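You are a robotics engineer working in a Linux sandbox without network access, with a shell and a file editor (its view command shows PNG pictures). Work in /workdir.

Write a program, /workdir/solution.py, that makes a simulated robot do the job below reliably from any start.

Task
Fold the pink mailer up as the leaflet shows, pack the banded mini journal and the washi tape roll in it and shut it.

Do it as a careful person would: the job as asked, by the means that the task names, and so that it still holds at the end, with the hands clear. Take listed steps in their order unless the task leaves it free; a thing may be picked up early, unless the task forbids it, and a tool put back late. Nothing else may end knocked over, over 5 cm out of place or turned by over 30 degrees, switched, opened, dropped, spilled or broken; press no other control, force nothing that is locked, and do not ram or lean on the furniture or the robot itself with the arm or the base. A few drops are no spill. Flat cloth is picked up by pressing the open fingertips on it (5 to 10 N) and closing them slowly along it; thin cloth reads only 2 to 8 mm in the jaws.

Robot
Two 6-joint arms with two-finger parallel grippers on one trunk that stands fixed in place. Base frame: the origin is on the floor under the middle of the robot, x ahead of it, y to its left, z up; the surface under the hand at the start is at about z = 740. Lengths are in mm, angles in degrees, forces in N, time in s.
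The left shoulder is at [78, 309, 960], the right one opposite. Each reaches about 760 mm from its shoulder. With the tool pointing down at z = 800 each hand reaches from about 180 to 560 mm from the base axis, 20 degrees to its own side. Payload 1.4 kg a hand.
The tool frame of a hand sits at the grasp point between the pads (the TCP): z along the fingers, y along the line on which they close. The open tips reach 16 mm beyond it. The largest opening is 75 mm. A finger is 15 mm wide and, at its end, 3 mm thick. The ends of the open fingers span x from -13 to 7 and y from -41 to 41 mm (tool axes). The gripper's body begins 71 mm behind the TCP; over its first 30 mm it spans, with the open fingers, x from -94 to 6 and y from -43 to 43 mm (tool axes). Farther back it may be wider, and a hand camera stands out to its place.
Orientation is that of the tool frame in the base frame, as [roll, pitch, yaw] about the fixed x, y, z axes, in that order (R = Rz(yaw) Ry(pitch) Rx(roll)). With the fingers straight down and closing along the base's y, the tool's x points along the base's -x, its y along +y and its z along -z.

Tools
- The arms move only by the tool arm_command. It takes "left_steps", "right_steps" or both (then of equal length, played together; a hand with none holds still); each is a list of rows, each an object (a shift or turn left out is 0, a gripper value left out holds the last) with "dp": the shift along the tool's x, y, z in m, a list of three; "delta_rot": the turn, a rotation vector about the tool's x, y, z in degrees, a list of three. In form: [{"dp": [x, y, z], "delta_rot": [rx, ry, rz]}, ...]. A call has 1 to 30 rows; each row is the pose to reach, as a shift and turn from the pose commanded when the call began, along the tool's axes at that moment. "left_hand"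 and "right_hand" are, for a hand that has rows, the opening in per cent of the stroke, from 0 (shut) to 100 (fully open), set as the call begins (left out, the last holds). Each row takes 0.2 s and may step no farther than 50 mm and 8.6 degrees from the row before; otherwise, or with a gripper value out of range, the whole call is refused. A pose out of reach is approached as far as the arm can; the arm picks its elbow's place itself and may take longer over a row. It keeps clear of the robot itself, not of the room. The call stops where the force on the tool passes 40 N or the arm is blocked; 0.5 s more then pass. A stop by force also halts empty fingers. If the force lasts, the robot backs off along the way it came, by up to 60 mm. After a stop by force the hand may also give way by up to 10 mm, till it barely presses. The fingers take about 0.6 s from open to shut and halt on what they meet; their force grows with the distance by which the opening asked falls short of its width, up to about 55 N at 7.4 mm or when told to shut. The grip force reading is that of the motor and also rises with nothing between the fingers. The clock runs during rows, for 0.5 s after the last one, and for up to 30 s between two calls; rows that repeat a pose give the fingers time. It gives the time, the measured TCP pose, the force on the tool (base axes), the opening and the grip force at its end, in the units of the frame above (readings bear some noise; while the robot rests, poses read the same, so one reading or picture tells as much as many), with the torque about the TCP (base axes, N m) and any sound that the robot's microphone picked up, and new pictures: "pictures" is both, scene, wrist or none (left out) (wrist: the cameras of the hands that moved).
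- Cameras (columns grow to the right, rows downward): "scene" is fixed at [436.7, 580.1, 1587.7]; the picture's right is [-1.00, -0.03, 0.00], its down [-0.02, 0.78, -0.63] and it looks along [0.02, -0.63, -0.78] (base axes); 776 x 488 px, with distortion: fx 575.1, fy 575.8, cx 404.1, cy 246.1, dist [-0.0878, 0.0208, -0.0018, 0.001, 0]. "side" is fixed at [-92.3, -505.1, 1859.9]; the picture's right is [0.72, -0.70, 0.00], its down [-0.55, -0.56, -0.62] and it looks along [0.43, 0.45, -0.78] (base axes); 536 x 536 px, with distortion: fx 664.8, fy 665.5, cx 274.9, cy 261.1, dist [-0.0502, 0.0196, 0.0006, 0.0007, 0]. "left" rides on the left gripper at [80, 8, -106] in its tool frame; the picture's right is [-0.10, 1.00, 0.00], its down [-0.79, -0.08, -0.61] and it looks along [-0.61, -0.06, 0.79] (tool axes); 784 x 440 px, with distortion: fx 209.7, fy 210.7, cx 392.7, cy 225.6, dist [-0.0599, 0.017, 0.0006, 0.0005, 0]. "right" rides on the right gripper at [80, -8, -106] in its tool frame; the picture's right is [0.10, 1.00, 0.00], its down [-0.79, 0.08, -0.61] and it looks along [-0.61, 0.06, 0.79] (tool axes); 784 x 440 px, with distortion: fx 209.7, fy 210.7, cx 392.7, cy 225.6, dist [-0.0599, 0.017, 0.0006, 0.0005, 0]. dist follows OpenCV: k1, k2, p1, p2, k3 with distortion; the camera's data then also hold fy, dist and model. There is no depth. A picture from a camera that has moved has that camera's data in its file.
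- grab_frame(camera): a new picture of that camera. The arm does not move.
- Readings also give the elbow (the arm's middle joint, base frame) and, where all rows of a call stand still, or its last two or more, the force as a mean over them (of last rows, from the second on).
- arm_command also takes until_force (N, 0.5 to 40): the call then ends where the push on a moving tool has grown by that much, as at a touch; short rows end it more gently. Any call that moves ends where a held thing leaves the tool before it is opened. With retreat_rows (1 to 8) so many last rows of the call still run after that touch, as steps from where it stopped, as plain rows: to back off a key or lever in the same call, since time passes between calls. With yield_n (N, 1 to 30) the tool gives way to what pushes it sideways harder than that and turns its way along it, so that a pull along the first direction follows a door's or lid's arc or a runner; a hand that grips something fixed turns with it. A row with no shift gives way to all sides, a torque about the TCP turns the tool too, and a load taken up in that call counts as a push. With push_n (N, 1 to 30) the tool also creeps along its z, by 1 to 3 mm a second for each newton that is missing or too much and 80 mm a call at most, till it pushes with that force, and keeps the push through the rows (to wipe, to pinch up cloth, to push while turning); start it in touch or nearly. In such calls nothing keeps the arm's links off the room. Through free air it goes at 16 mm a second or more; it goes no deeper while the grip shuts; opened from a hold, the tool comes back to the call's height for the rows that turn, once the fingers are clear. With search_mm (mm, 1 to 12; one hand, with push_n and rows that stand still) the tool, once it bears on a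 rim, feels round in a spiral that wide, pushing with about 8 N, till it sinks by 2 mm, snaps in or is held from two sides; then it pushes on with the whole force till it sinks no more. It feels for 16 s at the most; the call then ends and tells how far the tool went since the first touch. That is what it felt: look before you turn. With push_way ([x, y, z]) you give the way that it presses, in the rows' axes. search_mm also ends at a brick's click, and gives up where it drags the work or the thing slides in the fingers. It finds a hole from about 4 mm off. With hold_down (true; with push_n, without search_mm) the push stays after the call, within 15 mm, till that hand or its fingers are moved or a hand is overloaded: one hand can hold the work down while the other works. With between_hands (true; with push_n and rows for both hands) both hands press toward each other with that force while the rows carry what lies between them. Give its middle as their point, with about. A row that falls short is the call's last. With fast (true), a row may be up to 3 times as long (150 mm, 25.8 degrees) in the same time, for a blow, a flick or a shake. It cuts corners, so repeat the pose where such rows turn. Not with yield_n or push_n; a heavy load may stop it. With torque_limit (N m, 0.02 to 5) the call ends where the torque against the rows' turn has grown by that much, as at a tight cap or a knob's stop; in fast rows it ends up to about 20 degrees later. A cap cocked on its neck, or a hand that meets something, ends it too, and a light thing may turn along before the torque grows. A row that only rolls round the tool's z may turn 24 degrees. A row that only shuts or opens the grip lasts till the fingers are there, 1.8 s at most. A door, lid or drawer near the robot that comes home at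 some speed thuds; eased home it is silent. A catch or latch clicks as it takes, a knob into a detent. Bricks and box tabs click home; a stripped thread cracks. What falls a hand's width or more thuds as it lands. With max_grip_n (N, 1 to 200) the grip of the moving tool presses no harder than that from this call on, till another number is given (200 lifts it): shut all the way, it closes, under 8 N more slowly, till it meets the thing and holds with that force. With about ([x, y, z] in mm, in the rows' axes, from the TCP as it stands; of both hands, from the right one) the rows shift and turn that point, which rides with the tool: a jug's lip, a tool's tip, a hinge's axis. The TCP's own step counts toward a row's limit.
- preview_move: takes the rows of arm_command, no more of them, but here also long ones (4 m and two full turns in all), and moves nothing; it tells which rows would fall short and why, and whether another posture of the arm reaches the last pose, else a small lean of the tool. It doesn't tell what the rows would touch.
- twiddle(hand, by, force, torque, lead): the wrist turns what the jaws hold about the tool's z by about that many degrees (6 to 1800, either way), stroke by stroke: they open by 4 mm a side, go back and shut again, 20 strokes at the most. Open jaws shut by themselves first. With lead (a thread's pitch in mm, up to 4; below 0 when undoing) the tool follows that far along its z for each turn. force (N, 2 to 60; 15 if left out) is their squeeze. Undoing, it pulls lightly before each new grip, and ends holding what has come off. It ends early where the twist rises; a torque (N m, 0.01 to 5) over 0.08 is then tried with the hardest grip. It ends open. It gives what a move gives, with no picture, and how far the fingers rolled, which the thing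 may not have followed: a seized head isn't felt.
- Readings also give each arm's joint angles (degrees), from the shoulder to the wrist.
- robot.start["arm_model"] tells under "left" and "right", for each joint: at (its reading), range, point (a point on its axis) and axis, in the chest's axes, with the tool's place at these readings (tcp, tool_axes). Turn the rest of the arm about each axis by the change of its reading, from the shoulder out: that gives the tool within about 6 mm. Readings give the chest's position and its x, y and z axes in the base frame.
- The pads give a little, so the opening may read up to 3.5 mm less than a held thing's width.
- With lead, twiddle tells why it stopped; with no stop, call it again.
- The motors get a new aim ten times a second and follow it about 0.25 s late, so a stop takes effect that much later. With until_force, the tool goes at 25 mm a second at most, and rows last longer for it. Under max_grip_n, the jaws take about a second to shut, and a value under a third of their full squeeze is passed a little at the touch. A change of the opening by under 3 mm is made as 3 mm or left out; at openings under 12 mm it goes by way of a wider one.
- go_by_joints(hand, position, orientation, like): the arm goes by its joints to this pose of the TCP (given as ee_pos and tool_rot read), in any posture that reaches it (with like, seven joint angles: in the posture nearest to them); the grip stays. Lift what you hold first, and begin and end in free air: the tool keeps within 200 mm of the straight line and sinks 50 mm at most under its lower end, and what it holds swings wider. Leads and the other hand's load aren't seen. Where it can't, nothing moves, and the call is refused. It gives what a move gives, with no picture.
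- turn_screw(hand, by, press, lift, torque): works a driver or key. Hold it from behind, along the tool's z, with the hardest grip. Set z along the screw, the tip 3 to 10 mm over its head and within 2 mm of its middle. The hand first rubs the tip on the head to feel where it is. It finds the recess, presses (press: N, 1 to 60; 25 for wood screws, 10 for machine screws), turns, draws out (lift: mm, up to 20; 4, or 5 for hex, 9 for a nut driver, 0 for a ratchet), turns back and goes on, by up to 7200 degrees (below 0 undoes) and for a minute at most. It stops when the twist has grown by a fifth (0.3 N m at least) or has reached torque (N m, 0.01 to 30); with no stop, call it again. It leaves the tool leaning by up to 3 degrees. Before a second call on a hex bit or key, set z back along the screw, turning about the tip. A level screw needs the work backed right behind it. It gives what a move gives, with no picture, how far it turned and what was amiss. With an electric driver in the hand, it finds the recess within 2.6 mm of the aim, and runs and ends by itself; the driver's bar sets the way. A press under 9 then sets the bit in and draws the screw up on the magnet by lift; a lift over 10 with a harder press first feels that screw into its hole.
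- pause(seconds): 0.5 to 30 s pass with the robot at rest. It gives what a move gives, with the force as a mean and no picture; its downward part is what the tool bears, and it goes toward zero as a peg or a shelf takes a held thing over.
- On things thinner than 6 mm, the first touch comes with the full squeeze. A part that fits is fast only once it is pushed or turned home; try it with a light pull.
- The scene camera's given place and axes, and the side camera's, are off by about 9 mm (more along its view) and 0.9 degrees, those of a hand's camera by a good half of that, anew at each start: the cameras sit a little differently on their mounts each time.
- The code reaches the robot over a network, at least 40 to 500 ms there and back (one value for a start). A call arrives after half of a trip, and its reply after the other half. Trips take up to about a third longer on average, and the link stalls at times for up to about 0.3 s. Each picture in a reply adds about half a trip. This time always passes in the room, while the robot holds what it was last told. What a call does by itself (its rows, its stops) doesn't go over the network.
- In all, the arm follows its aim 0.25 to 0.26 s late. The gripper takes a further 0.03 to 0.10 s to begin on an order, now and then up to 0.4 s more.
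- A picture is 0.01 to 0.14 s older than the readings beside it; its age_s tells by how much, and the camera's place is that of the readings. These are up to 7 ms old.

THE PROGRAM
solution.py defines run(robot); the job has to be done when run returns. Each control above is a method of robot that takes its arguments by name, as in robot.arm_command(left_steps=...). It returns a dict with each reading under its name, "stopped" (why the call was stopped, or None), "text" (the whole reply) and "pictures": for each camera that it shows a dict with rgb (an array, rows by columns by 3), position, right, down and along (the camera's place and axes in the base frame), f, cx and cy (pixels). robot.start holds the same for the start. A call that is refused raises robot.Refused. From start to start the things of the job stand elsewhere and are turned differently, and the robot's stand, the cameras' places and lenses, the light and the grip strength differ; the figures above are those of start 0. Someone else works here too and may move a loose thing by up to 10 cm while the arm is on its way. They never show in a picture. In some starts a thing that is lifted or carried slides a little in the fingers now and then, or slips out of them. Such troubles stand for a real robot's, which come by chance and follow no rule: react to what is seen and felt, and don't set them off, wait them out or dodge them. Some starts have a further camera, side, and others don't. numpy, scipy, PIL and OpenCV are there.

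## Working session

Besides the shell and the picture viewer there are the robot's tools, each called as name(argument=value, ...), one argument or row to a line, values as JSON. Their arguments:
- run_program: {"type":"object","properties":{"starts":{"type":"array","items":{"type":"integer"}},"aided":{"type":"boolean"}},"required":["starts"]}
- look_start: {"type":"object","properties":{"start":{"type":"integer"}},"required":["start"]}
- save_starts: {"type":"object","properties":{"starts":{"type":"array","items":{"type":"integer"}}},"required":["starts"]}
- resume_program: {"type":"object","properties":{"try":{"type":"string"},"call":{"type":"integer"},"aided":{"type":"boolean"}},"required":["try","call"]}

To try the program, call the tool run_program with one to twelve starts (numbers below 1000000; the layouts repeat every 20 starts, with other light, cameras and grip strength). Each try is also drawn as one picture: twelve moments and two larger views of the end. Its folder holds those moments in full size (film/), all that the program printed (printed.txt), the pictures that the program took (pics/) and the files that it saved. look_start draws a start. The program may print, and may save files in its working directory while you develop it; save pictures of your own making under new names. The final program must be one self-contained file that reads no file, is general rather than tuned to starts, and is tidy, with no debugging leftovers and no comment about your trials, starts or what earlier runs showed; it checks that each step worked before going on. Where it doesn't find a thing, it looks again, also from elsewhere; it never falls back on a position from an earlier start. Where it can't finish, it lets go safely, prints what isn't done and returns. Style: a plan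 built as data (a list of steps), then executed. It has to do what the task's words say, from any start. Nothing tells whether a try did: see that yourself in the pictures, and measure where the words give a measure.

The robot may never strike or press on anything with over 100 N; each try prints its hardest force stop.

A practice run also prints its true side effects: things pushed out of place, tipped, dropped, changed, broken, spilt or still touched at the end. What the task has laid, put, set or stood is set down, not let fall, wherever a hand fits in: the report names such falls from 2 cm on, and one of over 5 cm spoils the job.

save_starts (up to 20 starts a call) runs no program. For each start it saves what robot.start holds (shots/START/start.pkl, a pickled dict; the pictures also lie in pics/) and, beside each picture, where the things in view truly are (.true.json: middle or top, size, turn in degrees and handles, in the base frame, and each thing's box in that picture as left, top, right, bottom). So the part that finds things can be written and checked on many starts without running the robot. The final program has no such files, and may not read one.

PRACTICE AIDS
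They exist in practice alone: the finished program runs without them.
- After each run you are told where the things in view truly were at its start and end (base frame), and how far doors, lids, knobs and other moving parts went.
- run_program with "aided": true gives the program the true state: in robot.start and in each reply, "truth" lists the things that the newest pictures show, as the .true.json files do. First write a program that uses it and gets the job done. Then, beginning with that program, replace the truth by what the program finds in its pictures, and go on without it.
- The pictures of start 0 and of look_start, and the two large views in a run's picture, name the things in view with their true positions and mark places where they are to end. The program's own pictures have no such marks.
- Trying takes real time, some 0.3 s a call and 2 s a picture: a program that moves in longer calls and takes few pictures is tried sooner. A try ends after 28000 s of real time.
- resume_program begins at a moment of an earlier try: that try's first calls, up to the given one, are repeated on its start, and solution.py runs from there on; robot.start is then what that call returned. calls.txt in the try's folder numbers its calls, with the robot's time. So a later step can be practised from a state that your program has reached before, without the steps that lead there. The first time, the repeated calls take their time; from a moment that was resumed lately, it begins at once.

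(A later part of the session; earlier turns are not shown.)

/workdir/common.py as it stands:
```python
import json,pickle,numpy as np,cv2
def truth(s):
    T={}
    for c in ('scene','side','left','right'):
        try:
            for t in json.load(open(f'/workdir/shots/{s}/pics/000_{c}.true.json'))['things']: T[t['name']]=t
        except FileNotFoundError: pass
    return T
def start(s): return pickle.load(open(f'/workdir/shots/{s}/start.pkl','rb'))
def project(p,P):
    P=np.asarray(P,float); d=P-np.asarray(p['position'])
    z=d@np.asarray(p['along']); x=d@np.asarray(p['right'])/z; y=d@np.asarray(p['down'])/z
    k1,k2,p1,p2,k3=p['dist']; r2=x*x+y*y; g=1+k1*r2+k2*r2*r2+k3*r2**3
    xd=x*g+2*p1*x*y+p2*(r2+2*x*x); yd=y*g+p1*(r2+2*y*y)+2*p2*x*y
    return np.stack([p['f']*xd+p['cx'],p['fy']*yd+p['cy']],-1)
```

```bash
cd /workdir && sed -n 420,580p src/d_skills.py; cat dry.py ol.py l5.py l6.py e37.py; cat vlib.py | head -60
```

```text
            middle = apply(inv(flap.frame) @ arm.pose, TIP - [0, 0, 26])[1]
            self.box = Mailer(shift(*flap.frame[:3, 1] * (middle + 3.2)) @ self.box.frame, self.box.angles)
            flap = SideFlap(self.box, hand)
            if self.rig.clicks > clicks:
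                break
            self.go(hand, flap.jaws((-10, 17), 91, 13), width=13, speed=30, dwell=2)
        self.go(hand, flap.jaws((-16.5, 14), 90, 26), width=26, speed=60, dwell=1)
        self.peek('open', hand)  #dev
        self.go(hand, flap.jaws((-16.5, 68), 90, 26, ahead=28), speed=50)

    def press_wall(self, hand):
        """Press a side wall's top level."""
        def finger(height, force=0):
            return SideFlap(self.box, hand).jaws((-6, height), 90, 0, (0, -force), ahead=30)

        self.look(hand)
        self.rig.settle(hand)
        self.go(hand, finger(70), width=0, speed=40, dwell=2)
        self.rig.settle(hand, 0.7)
        self.go(hand, finger(61), finger(60, 3), finger(60, 11), speed=14, dwell=3)
        self.peek('pressed', hand)  #dev
        self.go(hand, finger(62), finger(68), speed=40)

    def twist_wall(self, wall, stance, rest):
        """With an ear in the right hand, bend its wall far over; the left hand turns the rest of the mailer against it."""
        ear = 'right %s ear' % wall
        self.bring(self.box.folded({wall: 160, ear: -8}).placed(*stance))
        self.peek('twisted', 'right')  #dev
        self.rig.wait(22)
        self.bring(*[self.box.folded({wall: 86, ear: 0}).placed(*place) for place in rest])
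        self.let_go('right')

    def pack(self, name, x):
        """Set an item down on the floor, x to the right of its middle; the hand leans to the front, away from the lid."""
        hand, item = 'right', self.items[name]

        def grip(turn, lean):
            return item.frame @ rot(z=turn) @ tip_at((0, -item.offset, 4), leaning(hand, 0, lean))

        def ease(way):
            return min(12, leeway(hand, [shift(z=z) @ grip(*way) for z in (0, 45)])) + way[1] / 10 - abs(inverse(hand, grip(*way))[0][5]) / 500

        T = grip(*max(product(item.turns, (29, 22, 15)), key=ease))
        self.reach(hand, shift(z=45) @ T, STROKE)
        self.go(hand, shift(z=20) @ T, speed=70)
        self.rig.settle(hand, 1)
        self.go(hand, T, speed=25)
        self.go(hand, T, width=0, max_grip_n=item.squeeze, dwell=7)
        self.peek('gripped', hand)  #dev
        self.go(hand, shift(z=90) @ T, speed=70)
        self.require(abs(self.rig[hand].width - item.width) < 6, 'the %s is not in the hand' % name)

        def over(height):
            return self.level() @ tip_at((x, -19 - height / 20, CARD + 4 + height), leaning(hand, 0, 29))

        self.reach(hand, over(95))
        self.look(hand)
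        self.go(hand, over(70), speed=60)
        self.rig.settle(hand)
        self.go(hand, over(12), speed=50)
        self.rig.settle(hand, 1)
        self.go(hand, over(-1), speed=14, dwell=1)
        self.peek('down', hand)  #dev
        self.go(hand, over(0), width=item.width + 7, dwell=3)
        self.go(hand, over(75), shift(z=15) @ back_off(over(75), 30), speed=60)

    def pin_contents(self, hand, *turn):
        self.pin(hand, (-12, -10, CARD + 16), leaning(hand, *turn), 15)

    def fold_wing(self, hand, goal=158):
        """Sweep a wing of the upright lid round, nearly onto the lid, with the shut fingers."""
        s, name, arm = SIDE[hand], hand + ' wing', self.rig[hand]

        def finger(angle, radius=40, force=0):
            C = self.box.hinge(name)
            turn = rot(z=place_of(self.box.frame)[2]) @ leaning(hand, *[np.interp(angle, (0, 80, 155), row) for row in WING_SWEEPS[hand]])
            point = apply(C, polar(-s * 55, radius, angle) - polar(0, 5, angle + 90))
            return pushing(tip_at(point, turn) @ shift(x=4), C[:3, :3] @ polar(0, force, angle + 90))

        self.reach(hand, back_off(finger(-25, 45)[0], 25), 0)
        self.look(hand)
        self.go(hand, finger(-25, 45), speed=60)
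        self.rig.settle(hand, 2)
        free = arm.lag.copy()
        for angle in (0, 20, 40, 60, 85, 110, 135, goal - 10, goal):
            self.go(hand, finger(angle, force=2), speed=60)
            self.rig.learn_lag(hand, 0.6)
            self.peek('wing %d' % angle, hand)  #dev
        self.rig.wait(22)
        arm.lag = free
        self.go(hand, *[finger(a) for a in (135, 115, 95, 75)], finger(65, 50), back_off(finger(65, 55)[0], 40), speed=70)
        self.box = self.box.folded({name: 90})

    def bend_tuck(self, hand, goal=122):
        """Bend the tuck flap in the jaws as far as the wrist turns, and then on with one finger."""
        (name, grip), arm = TUCK_GRIP, self.rig[hand]

        def finger(angle, width, force):
            P = self.box.folded({'lid': 2, name: angle}).panel(name)
            turn = self.box.hinge(name) @ upright(np.interp(angle, (80, 130), (74, 66)), 40, 1)
            turn[:3, 3] = 0
            drag = (60 - force * (32 + 100 * cos(angle))) / (100 * sin(angle)) if force else 0
            return pushing(tip_at(apply(P, (35, 32, -1.5)), turn, -width / 2), P[:3, :3] @ (0, drag, force), TIP - [0, width / 2, 0])

        self.bite(hand, name, grip, 40, 18, 32)
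        for angle, force in ((25, 4), (50, 3.5), (78, 2.5)):
            self.box = self.box.folded({name: angle})
            T = self.box.panel(name) @ grip
            self.go(hand, pushing(T, self.box.panel('lid')[:3, 2] * -force, apply(inv(T), self.box.panel(name)[:3, 3])), speed=50)
            self.peek('tuck', hand)  #dev
        self.grips.pop(hand)
        for angle, width, force in ((80, 3, 4), (84, 9, 6), (90, 16, 6), (98, 26, 5.5), (goal, 28, 5)):
            self.go(hand, finger(angle, width, force), width=width, speed=40)
            self.peek('tuck %d' % angle, hand, all=['lid', 'flap'])  #dev
        self.insist(hand, self.box.folded({name: goal}).panel(name)[:3, 2])
        self.peek('bent', hand, all=['lid', 'flap'])  #dev
        self.rig.wait(4)
        self.go(hand, finger(90, 28, 3), finger(60, 28, 0), back_off(finger(52, 28, 0)[0], 50), speed=50)
        self.box = self.box.folded({name: 70})

    def shut_lid(self, hand, x=15, lean=46):
        """With a finger on the tuck flap and one on the lid, lead the flap in behind the front wall and press the lid down."""
        arm, rest = self.rig[hand], self.box.angles

        def jaws(point, tilt, across, force):
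            T = self.level() @ tip_at(point, rot(x=90) @ upright(tilt, lean, 1), across)
            return pushing(T, down(force))

        def on(name, along, lid, flap=0):
            return apply(Mailer(shift(), rest).folded({'lid': lid, 'flap': flap}).panel(name), (x, along, -1.5))

        def astride(lid, flap, force, off=0):
            tilt = max(-12, lid + flap / 2 - 90)
            width = min(48, (35 * sin(flap) + 1.5 * (1 - cos(flap))) / cos(lid - tilt))
            return jaws(on('flap', 35, lid, flap) + (0, 0, off), tilt, width / 2, force), width

        (ready, _), width = astride(rest['lid'], rest['flap'], 0, 25)
        self.reach(hand, ready, width)
        self.look(hand)
        self.go(hand, astride(rest['lid'], rest['flap'], 0, 8)[0], speed=40)
        self.rig.settle(hand, 1)
        free = arm.lag.copy()
        for row in ((6, 70, 2), (9, 80, 3.5), (13, 90, 4.5), (20, 99, 5), (30, 106, 5), (42, 112, 4.5), (52, 115, 4), (60, 116, 4), (67, 115, 4)):
            pose, width = astride(*row)
            self.go(hand, pose, width=width, max_grip_n=200, speed=35)
            self.rig.learn_lag(hand, 0.6)
            self.peek('tuck %s' % (row,), hand, all=['lid', 'flap'])  #dev
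        for lid, tilt, width, force in ((69, 27, 44, 3), (72, 12, 56, 4), (84, 0, 62, 5)):
            self.go(hand, jaws(on('lid', 67, lid), tilt, -width / 2, force), width=width, speed=25)
            self.peek('down %d' % lid, hand, all=['lid', 'flap'])  #dev
        arm.lag = free
        self.go(hand, jaws(on('lid', 67, 92), 0, -31, 10), speed=14, dwell=2)
        self.peek('down', hand, all=['lid', 'flap'])  #dev
        self.rig.wait(20)
        self.box = self.box.folded({'lid': 90, 'flap': 90})
        self.go(hand, jaws(on('lid', 67, 90), 0, -31, 0), jaws(on('lid', 67, 90) + (0, 0, 50), 0, -31, 0), speed=40)
        self.peek('shut', hand, all=['lid', 'flap'])  #dev
"""kinematic dry run: python3 dry.py plan.py [first [last]]"""
import sys
exec(open('/workdir/ol.py').read())
class Fake:
    def __init__(s):
        s.start={'text':'','stopped':None}
        for h,p in (('left',[285,430,1004]),('right',[378,-224,952])): s.start.update({h+'_ee_pos':p,h+'_tool_rot':[180,0,180],h+'_width':75,h+'_contact_force':[0,0,0]})
LAY=pickle.load(open('/workdir/layouts.pkl','rb'))
LEAF={2:((608,370),(536,-47)),5:((591,413),(558,12)),19:((555,393),(698,-12)),10:((433,468),(690,134)),6:((652,311),(579,-98))}
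def obstacles(n):
    if n is None: return {}
    L=LAY[n]; g=lambda a,b,z:np.array([(x,y,h) for x in np.linspace(-a,a,1+int(a/2)) for y in np.linspace(-b,b,1+int(b/2)) for h in z])
    t=g(21,21,(4,12,20)); O={'board':apply(on_table(*L['board']),g(50,90,(1,4))),'items':np.vstack([apply(on_table(*L['journal']),g(26.5,37,(4,12,20))),apply(on_table(*L['tape'],0),t[np.hypot(*t[:,:2].T)<21.5])])}
    if n in LEAF:
        a,b=np.array(LEAF[n],float); u=(a-b)/np.linalg.norm(a-b); w=np.r_[np.array([u[1],-u[0]])*cos(59),sin(59)]
        O['leaflet']=np.array([np.r_[b+(a-b)*k,741]+w*h for k in np.linspace(0,1,60) for h in np.linspace(0,297,40)])
    return {k:cKDTree(v) for k,v in O.items()}
class DryRig(Rig):
    def wait(s,t): s.time+=t
    def learn_lag(s,h,gain=0): return 0
    def move(s,paths,speed=100,spin=30,dwell=0,width=None,**o):
        n=max(map(len,paths.values())); rows=s.rows({h:p+p[-1:]*(n-len(p)) for h,p in paths.items()},speed,spin); F=frames(s.job.box)
        n=len(next(iter(rows.values()))); s.time+=0.2*(n+dwell)+0.9; s.calls+=1; s.clicks+=1; fn=[f.function for f in __import__('inspect').stack()[1:5] if f.function not in ('go','travel','<lambda>')][0]
        for k in range(n):
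            for h,r in rows.items():
                a=s[h]; a.command,a.aim,a.push=r[k]; a.q=a.joints(a.aim,a.push)
                if width is not None: a.width=width
            if k%2 and k<n-1: continue
            sh={h:arm_shape(h,inverse(h,s[h].command)[0],s[h].width) for h in HANDS}
            s.trace.append((s.job.box,sh,{h:s[h].aim for h in rows}))
            s.note('apart',(np.linalg.norm(sh['left'][:,None,:3]-sh['right'][:,:3],axis=2)-sh['right'][:,3]-sh['left'][:,3:]).min(),fn)
            for h in rows:
                a=s[h]; q,sp=inverse(h,a.aim); qc=inverse(h,a.order(a.aim,a.push))[0]; m=np.minimum(np.minimum(q,qc)-JOINT_LOW,JOINT_HIGH-np.maximum(q,qc))
                s.note(h[0]+'J',m.min(),'J%d %s'%(m.argmin()+1,fn)); s.note(h[0]+'reach',sp,fn); s.note('beam',(off_beam(sh[h][:,:3])-sh[h][:,3]).min(),h[0]+' '+fn)
                c=np.vstack([arm_shape(h,q,a.width),np.c_[apply(a.aim,fine(a.width)[:,:3]),fine(a.width)[:,3]]]); c=c[np.linalg.norm(c[:,:3]-apply(a.aim,TIP),axis=1)>30+a.width/2]
                for k_,t_ in s.job.obst.items():
                    if fn not in ('pack','pick','carry') or k_=='leaflet': s.note(k_,(t_.query(c[:,:3])[0]-c[:,3]).min(),h[0]+' '+fn)
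                    if s.job.grips and fn=='bring': s.note(k_+'-box',t_.query(s.job.state_now(h).dots())[0].min()-1.5,fn)
                s.note('table',(c[:,2]-c[:,3]-TABLE).min(),h[0]+' '+fn)
                if fn not in ('bring','lead_flap') and not (h in s.job.grips):
                    d=[(dist(F[i:i+1],c[:,:3],i)-c[:,3]).min() if not (fn in SKIP and any(w in NM[i] for w in SKIP[fn]) and (h in NM[i] or ' ' not in NM[i])) else 99 for i in range(len(NM))]
                    s.note(h[0]+'box',min(d),NM[int(np.argmin(d))]+' '+fn+' at %s w%.0f'%(apply(inv(s.job.box.frame)@a.aim,TIP).round().astype(int),a.width))
        return True
    def note(s,k,v,w):
        if k not in s.m or v<s.m[k][0]: s.m[k]=(v,w)
SKIP={'poke_ear':['ear'],'scoop':['inner','top'],'stand_wall':['outer','inner','top'],'roll_wall':['outer','inner','top'],'seat_tab':['outer','inner','top'],'fold_wing':['wing'],'shut_lid':['lid','flap','wing'],'bend_tuck':['flap']}
def dist(F,P,i=None):
    L=np.einsum('kji,knj->kni',F[:,:3,:3],P[None]-F[:,None,:3,3]); c=np.clip(np.round(L[...,:2]+200),0,399).astype(int)
    return np.hypot(DT[(np.arange(len(F)) if i is None else np.array([i]))[:,None],c[...,1],c[...,0]],L[...,2]).min(0)-1.5
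class DryJob(Job):
    def state_now(s,h):
        if h not in s.grips: return s.box
        n,g=s.grips[h]; return Mailer(s.rig[h].aim@inv(s.box.panel(n)@g)@s.box.frame,s.box.angles) if len(s.grips)==1 else s.box
    def __init__(s,place,layout=None):
        s.obst=obstacles(layout)
        s.rig=DryRig(Fake()); s.rig.job=s; s.rig.time=0; s.rig.calls=0; s.rig.m={}; s.rig.trace=[]; s.box=Mailer(on_table(*place)); s.grips={}
    def require(s,*a): pass
    def peek(s,*a,**k): pass
    def look(s,*a,**k): pass
    def mark(s,*a): pass
LIM={'apart':15,'lJ':6,'rJ':6,'lreach':12,'rreach':12,'beam':6,'table':4,'lbox':5,'rbox':5,'board':6,'items':10,'leaflet':12,'board-box':3,'items-box':8,'leaflet-box':10}
def dry(steps,place=(390,70,-108),first=None,last=None,j=None,quiet=False):
    j=j or DryJob(place); on=first is None
    for n,f in steps:
        j.rig.m={}; on|=n==first
        if not on: j.rig.trace=[]
        try: f(j)
        except Trouble as e: print(n,'TROUBLE',e); break
        if on and not quiet: print('%-8s %4.0fs'%(n,j.rig.time),'; '.join('%s %.0f (%s)'%(k,v,w) for k,(v,w) in j.rig.m.items() if v<LIM[k]))
        if n==last: break
    return j
def from_state(run,n):
    box,d=state(run,n); j=DryJob((0,0,0)); j.box=box; j.__dict__.update(d['more'])
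    for h in HANDS:
        a=j.rig[h]; a.aim,a.push,a.width=d[h]['aim'],d[h]['push'],d[h]['width']; a.q=a.joints(a.aim,a.push); a.command=a.order(a.aim,a.push)
    return j
def part(steps,first,last=None):
    N=[n for n,_ in steps]; return steps[N.index(first):N.index(last)+1 if last else None]
if __name__=='__main__':
    exec(open(sys.argv[1]).read())
    if len(sys.argv)>2 and '_start' in sys.argv[2]: j=dry(part(STEPS,*sys.argv[4:]),j=from_state(sys.argv[2],int(sys.argv[3])))
    else: j=dry(STEPS,(390,70,-108),*sys.argv[2:])
    print(j.rig.calls,'calls')
import pickle,time,itertools
for _f in ('a_core','b_model','c_vision','c2_eyes','d_skills'): exec(open('/workdir/src/%s.py'%_f).read())
np.set_printoptions(precision=1, suppress=True, linewidth=200)
def state(run,n):
    d=pickle.load(open('/workdir/runs/%s/st_%d.pkl'%(run,n),'rb')); return Mailer(d['frame'],d['angles']),d
NM=list(PANELS); DT=[]
for n in NM:
    m=np.ones((420,400),np.uint8); cv2.fillPoly(m,[np.round(CORNERS[n][:,:2]+200).astype(np.int32)],0); DT.append(cv2.distanceTransform(m,cv2.DIST_L2,5))
DT=np.array(DT)
def dist(F,P):
    L=np.einsum('kji,knj->kni',F[:,:3,:3],P[None]-F[:,None,:3,3]); c=np.clip(np.round(L[...,:2]+200),0,399).astype(int)
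    return np.hypot(DT[np.arange(len(F))[:,None],c[...,1],c[...,0]],L[...,2]).min(0)-1.5
def fine(width):
    b=[]
    for z in np.arange(14,-34,-3.):
        back=np.interp(-z,[-14,-7,0,11,22,33],[-2,-11,-20,-35,-50,-98]); r=np.interp(-z,[-14,-7,0,11,22,33],[3,4,5,8,12,15])/2
        for x in np.linspace(back+r,7-r,2+int((7-back)/5)): b+=[(x,s*(width/2+r),z-r+2,r) for s in (-1,1)]
    return np.array(b)
def room(hand,T,F,width=0,other=None,skip=0):
    q=inverse(hand,T)[0]; b=arm_shape(hand,q,width); f=fine(width); f[:,:3]=apply(T,f[:,:3]); c=np.vstack([b,f]); c=c[np.linalg.norm(c[:,:3]-apply(T,TIP),axis=1)>skip]
    r=[(dist(F,c[:,:3])-c[:,3]).min(),(c[:,2]-c[:,3]-TABLE).min(),leeway(hand,[T])]
    if other is not None: r.append((np.linalg.norm(b[:,None,:3]-other[:,:3],axis=2)-other[:,3]-b[:,3:]).min())
    return np.array(r)
def frames(b): P=b.panels(); return np.array([P[n] for n in NM])
def search(hand,cases,other=None,width=0,H=range(-30,181,15),L=range(0,81,10),S=range(-180,180,20),top=4,wts=(1,1,0.7,0.3),skip=0):
    trees=[frames(b) for b,_ in cases]; out=[]
    for h,l,s in itertools.product(H,L,S):
        Ts=[tip_at(p,rot(z=place_of(b.frame)[2])@leaning(hand,h,l,s)) for b,p in cases]
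        if leeway(hand,Ts)<2: continue
        r=np.min([room(hand,T,t,width,other,skip) for T,t in zip(Ts,trees)],0); out.append(((r*wts[:len(r)]).min(),(h,l,s),r))
    out.sort(key=lambda x:-x[0])
    for o in out[:top]: print('  %.1f'%o[0],o[1],o[2])
def margins(hand,T,F,width=0,other=None,skip=14,push=None):
    q,sp=inverse(hand,T); b=arm_shape(hand,q,width); f=fine(width); f[:,:3]=apply(T,f[:,:3]); c=np.vstack([b,f]); c=c[np.linalg.norm(c[:,:3]-apply(T,TIP),axis=1)>skip]
    far=np.linalg.norm(c[:,:3]-apply(T,TIP),axis=1); need=np.clip((far-10)/60,0.15,1)
    r=[((dist(F,c[:,:3])-c[:,3])/need).min(),((c[:,2]-c[:,3]-TABLE)/need).min(),min((q-JOINT_LOW).min(),(JOINT_HIGH-q).min())*1.2,sp/2,(off_beam(b[:,:3])-b[:,3]).min()*0.7]
    r.append(99 if other is None else (np.linalg.norm(b[:,None,:3]-other[:,:3],axis=2)-other[:,3]-b[:,3:]).min()*0.4)
    return np.array(r)
def optimise(f,starts,step,n=250,cap=14,seed=0):
    rng=np.random.default_rng(seed); out=[]
    def sc(x): r=f(x); return -np.log(np.exp(-np.minimum(r,cap+10)/3).sum())*3,r
    for x in starts:
        x=np.array(x,float); v,r=sc(x)
        for k in range(n):
            y=x+rng.normal(size=len(x))*step*(rng.random(len(x))<0.45)*(1-0.75*k/n); w,q=sc(y)
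            if w>v: x,v,r=y,w,q
        out.append((v,x,r))
    for v,x,r in sorted(out,key=lambda o:-o[0]): print('  %.1f'%v,x.round().astype(int),r.reshape(-1,6).min(0) if r.size%6==0 else r)
def arm_at(h,T,w=0): return arm_shape(h,inverse(h,T)[0],w)
import sys; sys.argv=['x']
exec(open('dry.py').read().split("if __name__")[0]); exec(open('plan.py').read())
import io,contextlib
# key commands of the scoop in the mailer frame
j=DryJob((390,70,-108)); keys=[]
mv=j.rig.move
def spy(paths,**o):
    for p in paths.get('left',[]): keys.append(p if isinstance(p,tuple) else (p,np.zeros(6)))
    return mv(paths,**o)
j.reach=lambda h,p,w=None:(keys.append((p,np.zeros(6))),setattr(j.rig[h],'aim',p))
j.rig.move=spy; j.scoop('left'); j.break_top('left'); F0=on_table(390,70,-108)
K=[(inv(F0)@T,np.r_[F0[:3,:3].T@w[:3],F0[:3,:3].T@w[3:]]) for T,w in keys]; K=K[:7]+K[-16:]
pickle.dump(K,open('scoopkeys.pkl','wb')); print(len(keys))
L,R=j.rig['left'],j.rig['right']
def ease(pl):
    F=on_table(*pl); C=[L.order(F@T,np.r_[F[:3,:3]@w[:3],F[:3,:3]@w[3:]]) for T,w in K[::2]]; a=leeway('left',C+[F@T for T,_ in K])
    if a<0: return a,None
    S=np.vstack([arm_shape('left',inverse('left',c)[0],44) for c in C[::2]]); best=(-9,)
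    for h,l in ((45,35),(60,35),(30,35),(45,45),(60,45),(30,45)):
        T=tip_at(apply(F,(10,-10,3)),rot(z=-90)@leaning('right',h,l)); j.box=Mailer(F); T,w=j.bearing_down('right',T,15,(-3,0)); c=R.order(T,w); b=arm_shape('right',inverse('right',c)[0],0)
        ap=(np.linalg.norm(b[:,None,:3]-S[:,:3],axis=2)-S[:,3]-b[:,3:]).min()
        best=max(best,(min(leeway('right',[T,c,shift(z=45)@T]),ap/3,(-w[2]-12)*4),h,l,-w[2]))
    return a,best
for yaw in (-80,-90,-100,-110,-120,-130,-140):
    print('yaw',yaw,'x=',list(range(220,441,20)))
    for y in range(0,281,40):
        print('%4d'%y,' '.join('%3.0f/%-3s'%(a,'' if b is None else '%.0f'%b[0]) for a,b in [ease((x,y,yaw)) for x in range(220,441,20)]))
import pickle
for _f in ('a_core','b_model','c_vision','c2_eyes','c3_push'): exec(open('/workdir/src/%s.py'%_f).read())
P=Mailer(np.eye(4)).panels(); pts=[];w=[]
for n in PANELS:
    A=abs(cv2.contourArea(CORNERS[n][:,:2].astype(np.float32))); c=CORNERS[n]; lo,hi=c.min(0),c.max(0); g=np.mgrid[lo[0]:hi[0]:1.,lo[1]:hi[1]:1.].reshape(2,-1).T
    g=g[[cv2.pointPolygonTest(c[:,:2].astype(np.float32),tuple(map(float,p)),False)>0 for p in g]]; pts.append(apply(P[n],np.c_[g,np.zeros(len(g))]))
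pts=np.vstack(pts); c=pts.mean(0); print(c,np.sqrt(((pts-c)**2).sum(1).mean()),np.linalg.norm(pts-c,axis=1).mean(),len(OUTLINE))
K=pickle.load(open('scoopkeys.pkl','rb'))
from scipy.spatial.transform import Rotation
for pl in ((310,120,-115),(350,230,-115),(360,130,-130)):
    print([round(float(leeway('left',[on_table(*pl)@T]))) for T,w in K])
def run(robot):
    import time; t0=time.time(); j=Job(Spy(robot)); T=things(robot.start); t=T['pink mailer']; log=[]
    v0=j.eyes.view
    def view(n,p=None):
        v=v0(n,p); log.append((n,v.picture,v.pose.copy(),v.balls,j.rig[n].q if n in HANDS else None)); return v
    j.eyes.view=view
    j.survey(); print('gauge',place_of(j.box.frame)-[*t['centre'][:2],t['yaw']],'miss rms',j.eyes.miss.std(),'t',j.rig.reply['time'],time.time()-t0)
    for h in HANDS: print(h,j.rig[h].errors)
    n0=len(log); j.park('left',300); b=T['order board']['centre']
    for d,sp in (((40,0,120),0),((0,40,90),60)):
        try: j.reach('right',tip_at((max(b[0],290)+d[0],b[1]+d[1],TABLE+d[2]),rot(z=-90)@leaning('right',0,20,sp))); j.go('right',j.rig['right'].aim); j.eyes.view('right')
        except Trouble as e: print(e)
    j.eyes.views(['scene','left']+['side']*('side' in j.eyes.given))
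    pickle.dump(dict(log=log,n0=n0,truth=T,box=j.box.frame,fixed=j.eyes.fixed,errors={h:j.rig[h].errors for h in HANDS},sight=j.eyes.sightings),open('cal.pkl','wb'))
import pickle,json,glob,time,sys
for _f in ('a_core','b_model','c_vision','c2_eyes'): exec(open('/workdir/src/%s.py'%_f).read())
np.set_printoptions(precision=2, suppress=True, linewidth=200)
def draw(view,box,scale=2,reach=4):
    im=cv2.resize(view.picture['rgb'][...,::-1].copy(),None,fx=scale,fy=scale,interpolation=cv2.INTER_CUBIC)
    i,P,uv,n,o=view.edges(box); off,cl=view.match(uv,n,o,reach)
    for p,a,b,c in zip(uv,o,off,cl):
        good=c>0.3 and abs(b)<1.5
        cv2.circle(im,tuple(np.round((p+.5)*scale-.5).astype(int).tolist()),2 if scale>1 else 1,((0,200,0) if a else (255,160,0)) if good else ((0,0,255) if a else (0,220,255)),-1)
    return im,uv
def crop(im,uv,scale=2,m=25):
    if not len(uv): return im[:50,:50]
    lo=np.maximum(uv.min(0)-m,0)*scale; hi=(uv.max(0)+m)*scale; return im[int(lo[1]):int(hi[1]),int(lo[0]):int(hi[0])]
def sheet(ims,path,W=1560):
    rows=[[]]
    for im in ims:
        if sum(i.shape[1] for i in rows[-1])+im.shape[1]>W and rows[-1]: rows.append([])
        rows[-1].append(im)
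    out=[]
    for r in rows:
        H=max(i.shape[0] for i in r); x=np.hstack([np.pad(i,((0,H-i.shape[0]),(0,4),(0,0))) for i in r])[:,:W]; out.append(np.pad(x,((0,4),(0,W-x.shape[1]),(0,0))))
    cv2.imwrite(path,np.vstack(out))
```

```bash
cd /workdir; cat w1.py w6.py
```

```text
from vlib import *
import common
LAY=pickle.load(open('layouts.pkl','rb'))
class R: pass
for s in range(20):
  for side in (1,0):
    r=R(); r.start=common.start(s)
    if not side: del r.start['pictures']['side']
    rig=Rig(r); e=Eyes(rig); t0=time.time()
    V=[e.view(n,p) for n,p in r.start['pictures'].items()]; t=common.truth(s)['pink mailer']; tr=np.r_[t['centre'][:2],t['yaw']]
    b=find(Mailer(np.eye(4)),V); b,_=fit(b,V,flat_doubt(15,5),(24,16,8,4,3)); t0=time.time(); G=on_table(*tr)@inv(b.frame); o=[]
    for n,h in (('board',4),('tape',20),('journal',20)):
        sc,F=PATTERNS[n].seek(V,h,(400,-150),260,b); d=place_of(G@F)-np.r_[LAY[s][n],0][:3]; d[2]=(d[2]+90)%180-90 if n!='tape' else 0; o.append('%.1f %s'%(sc,d.round().astype(int)))
    print(s,*o,'%.1f'%(time.time()-t0),end=' | ' if side else '\n')
from vlib import *
import common
LAY=pickle.load(open('layouts.pkl','rb')); ims=[]
class R: pass
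for s in range(20):
  for side in (1,0):
    r=R(); r.start=common.start(s)
    if not side: del r.start['pictures']['side']
    rig=Rig(r); e=Eyes(rig); t0=time.time()
    V=[e.view(n,p) for n,p in r.start['pictures'].items()]; t=common.truth(s)['pink mailer']; tr=np.r_[t['centre'][:2],t['yaw']]
    b=find(Mailer(np.eye(4)),V); b,_=fit(b,V,flat_doubt(15,5),(24,16,8,4,3)); t0=time.time(); G=on_table(*tr)@inv(b.frame)
    sc,F=PATTERNS['leaflet'].seek(V,0,(620,150),240,b)
    if side:
        LAY[s]['leaflet']=place_of(G@F); im=V[0].picture['rgb'][...,::-1].copy(); cv2.polylines(im,[V[0].project(apply(F,on_leaflet((-210,210),(0,297))[[0,1,3,2]])).round().astype(np.int32)],True,(0,255,0),2); ims.append(cv2.resize(im,None,fx=.4,fy=.4,interpolation=cv2.INTER_AREA))
    print(s,'%.1f'%sc,place_of(G@F).round().astype(int),'%.1f'%(time.time()-t0),end=' | ' if side or s%2==0 else '\n')
pickle.dump(LAY,open('layouts.pkl','wb')); sheet(ims,'v/m.png',1580)
```

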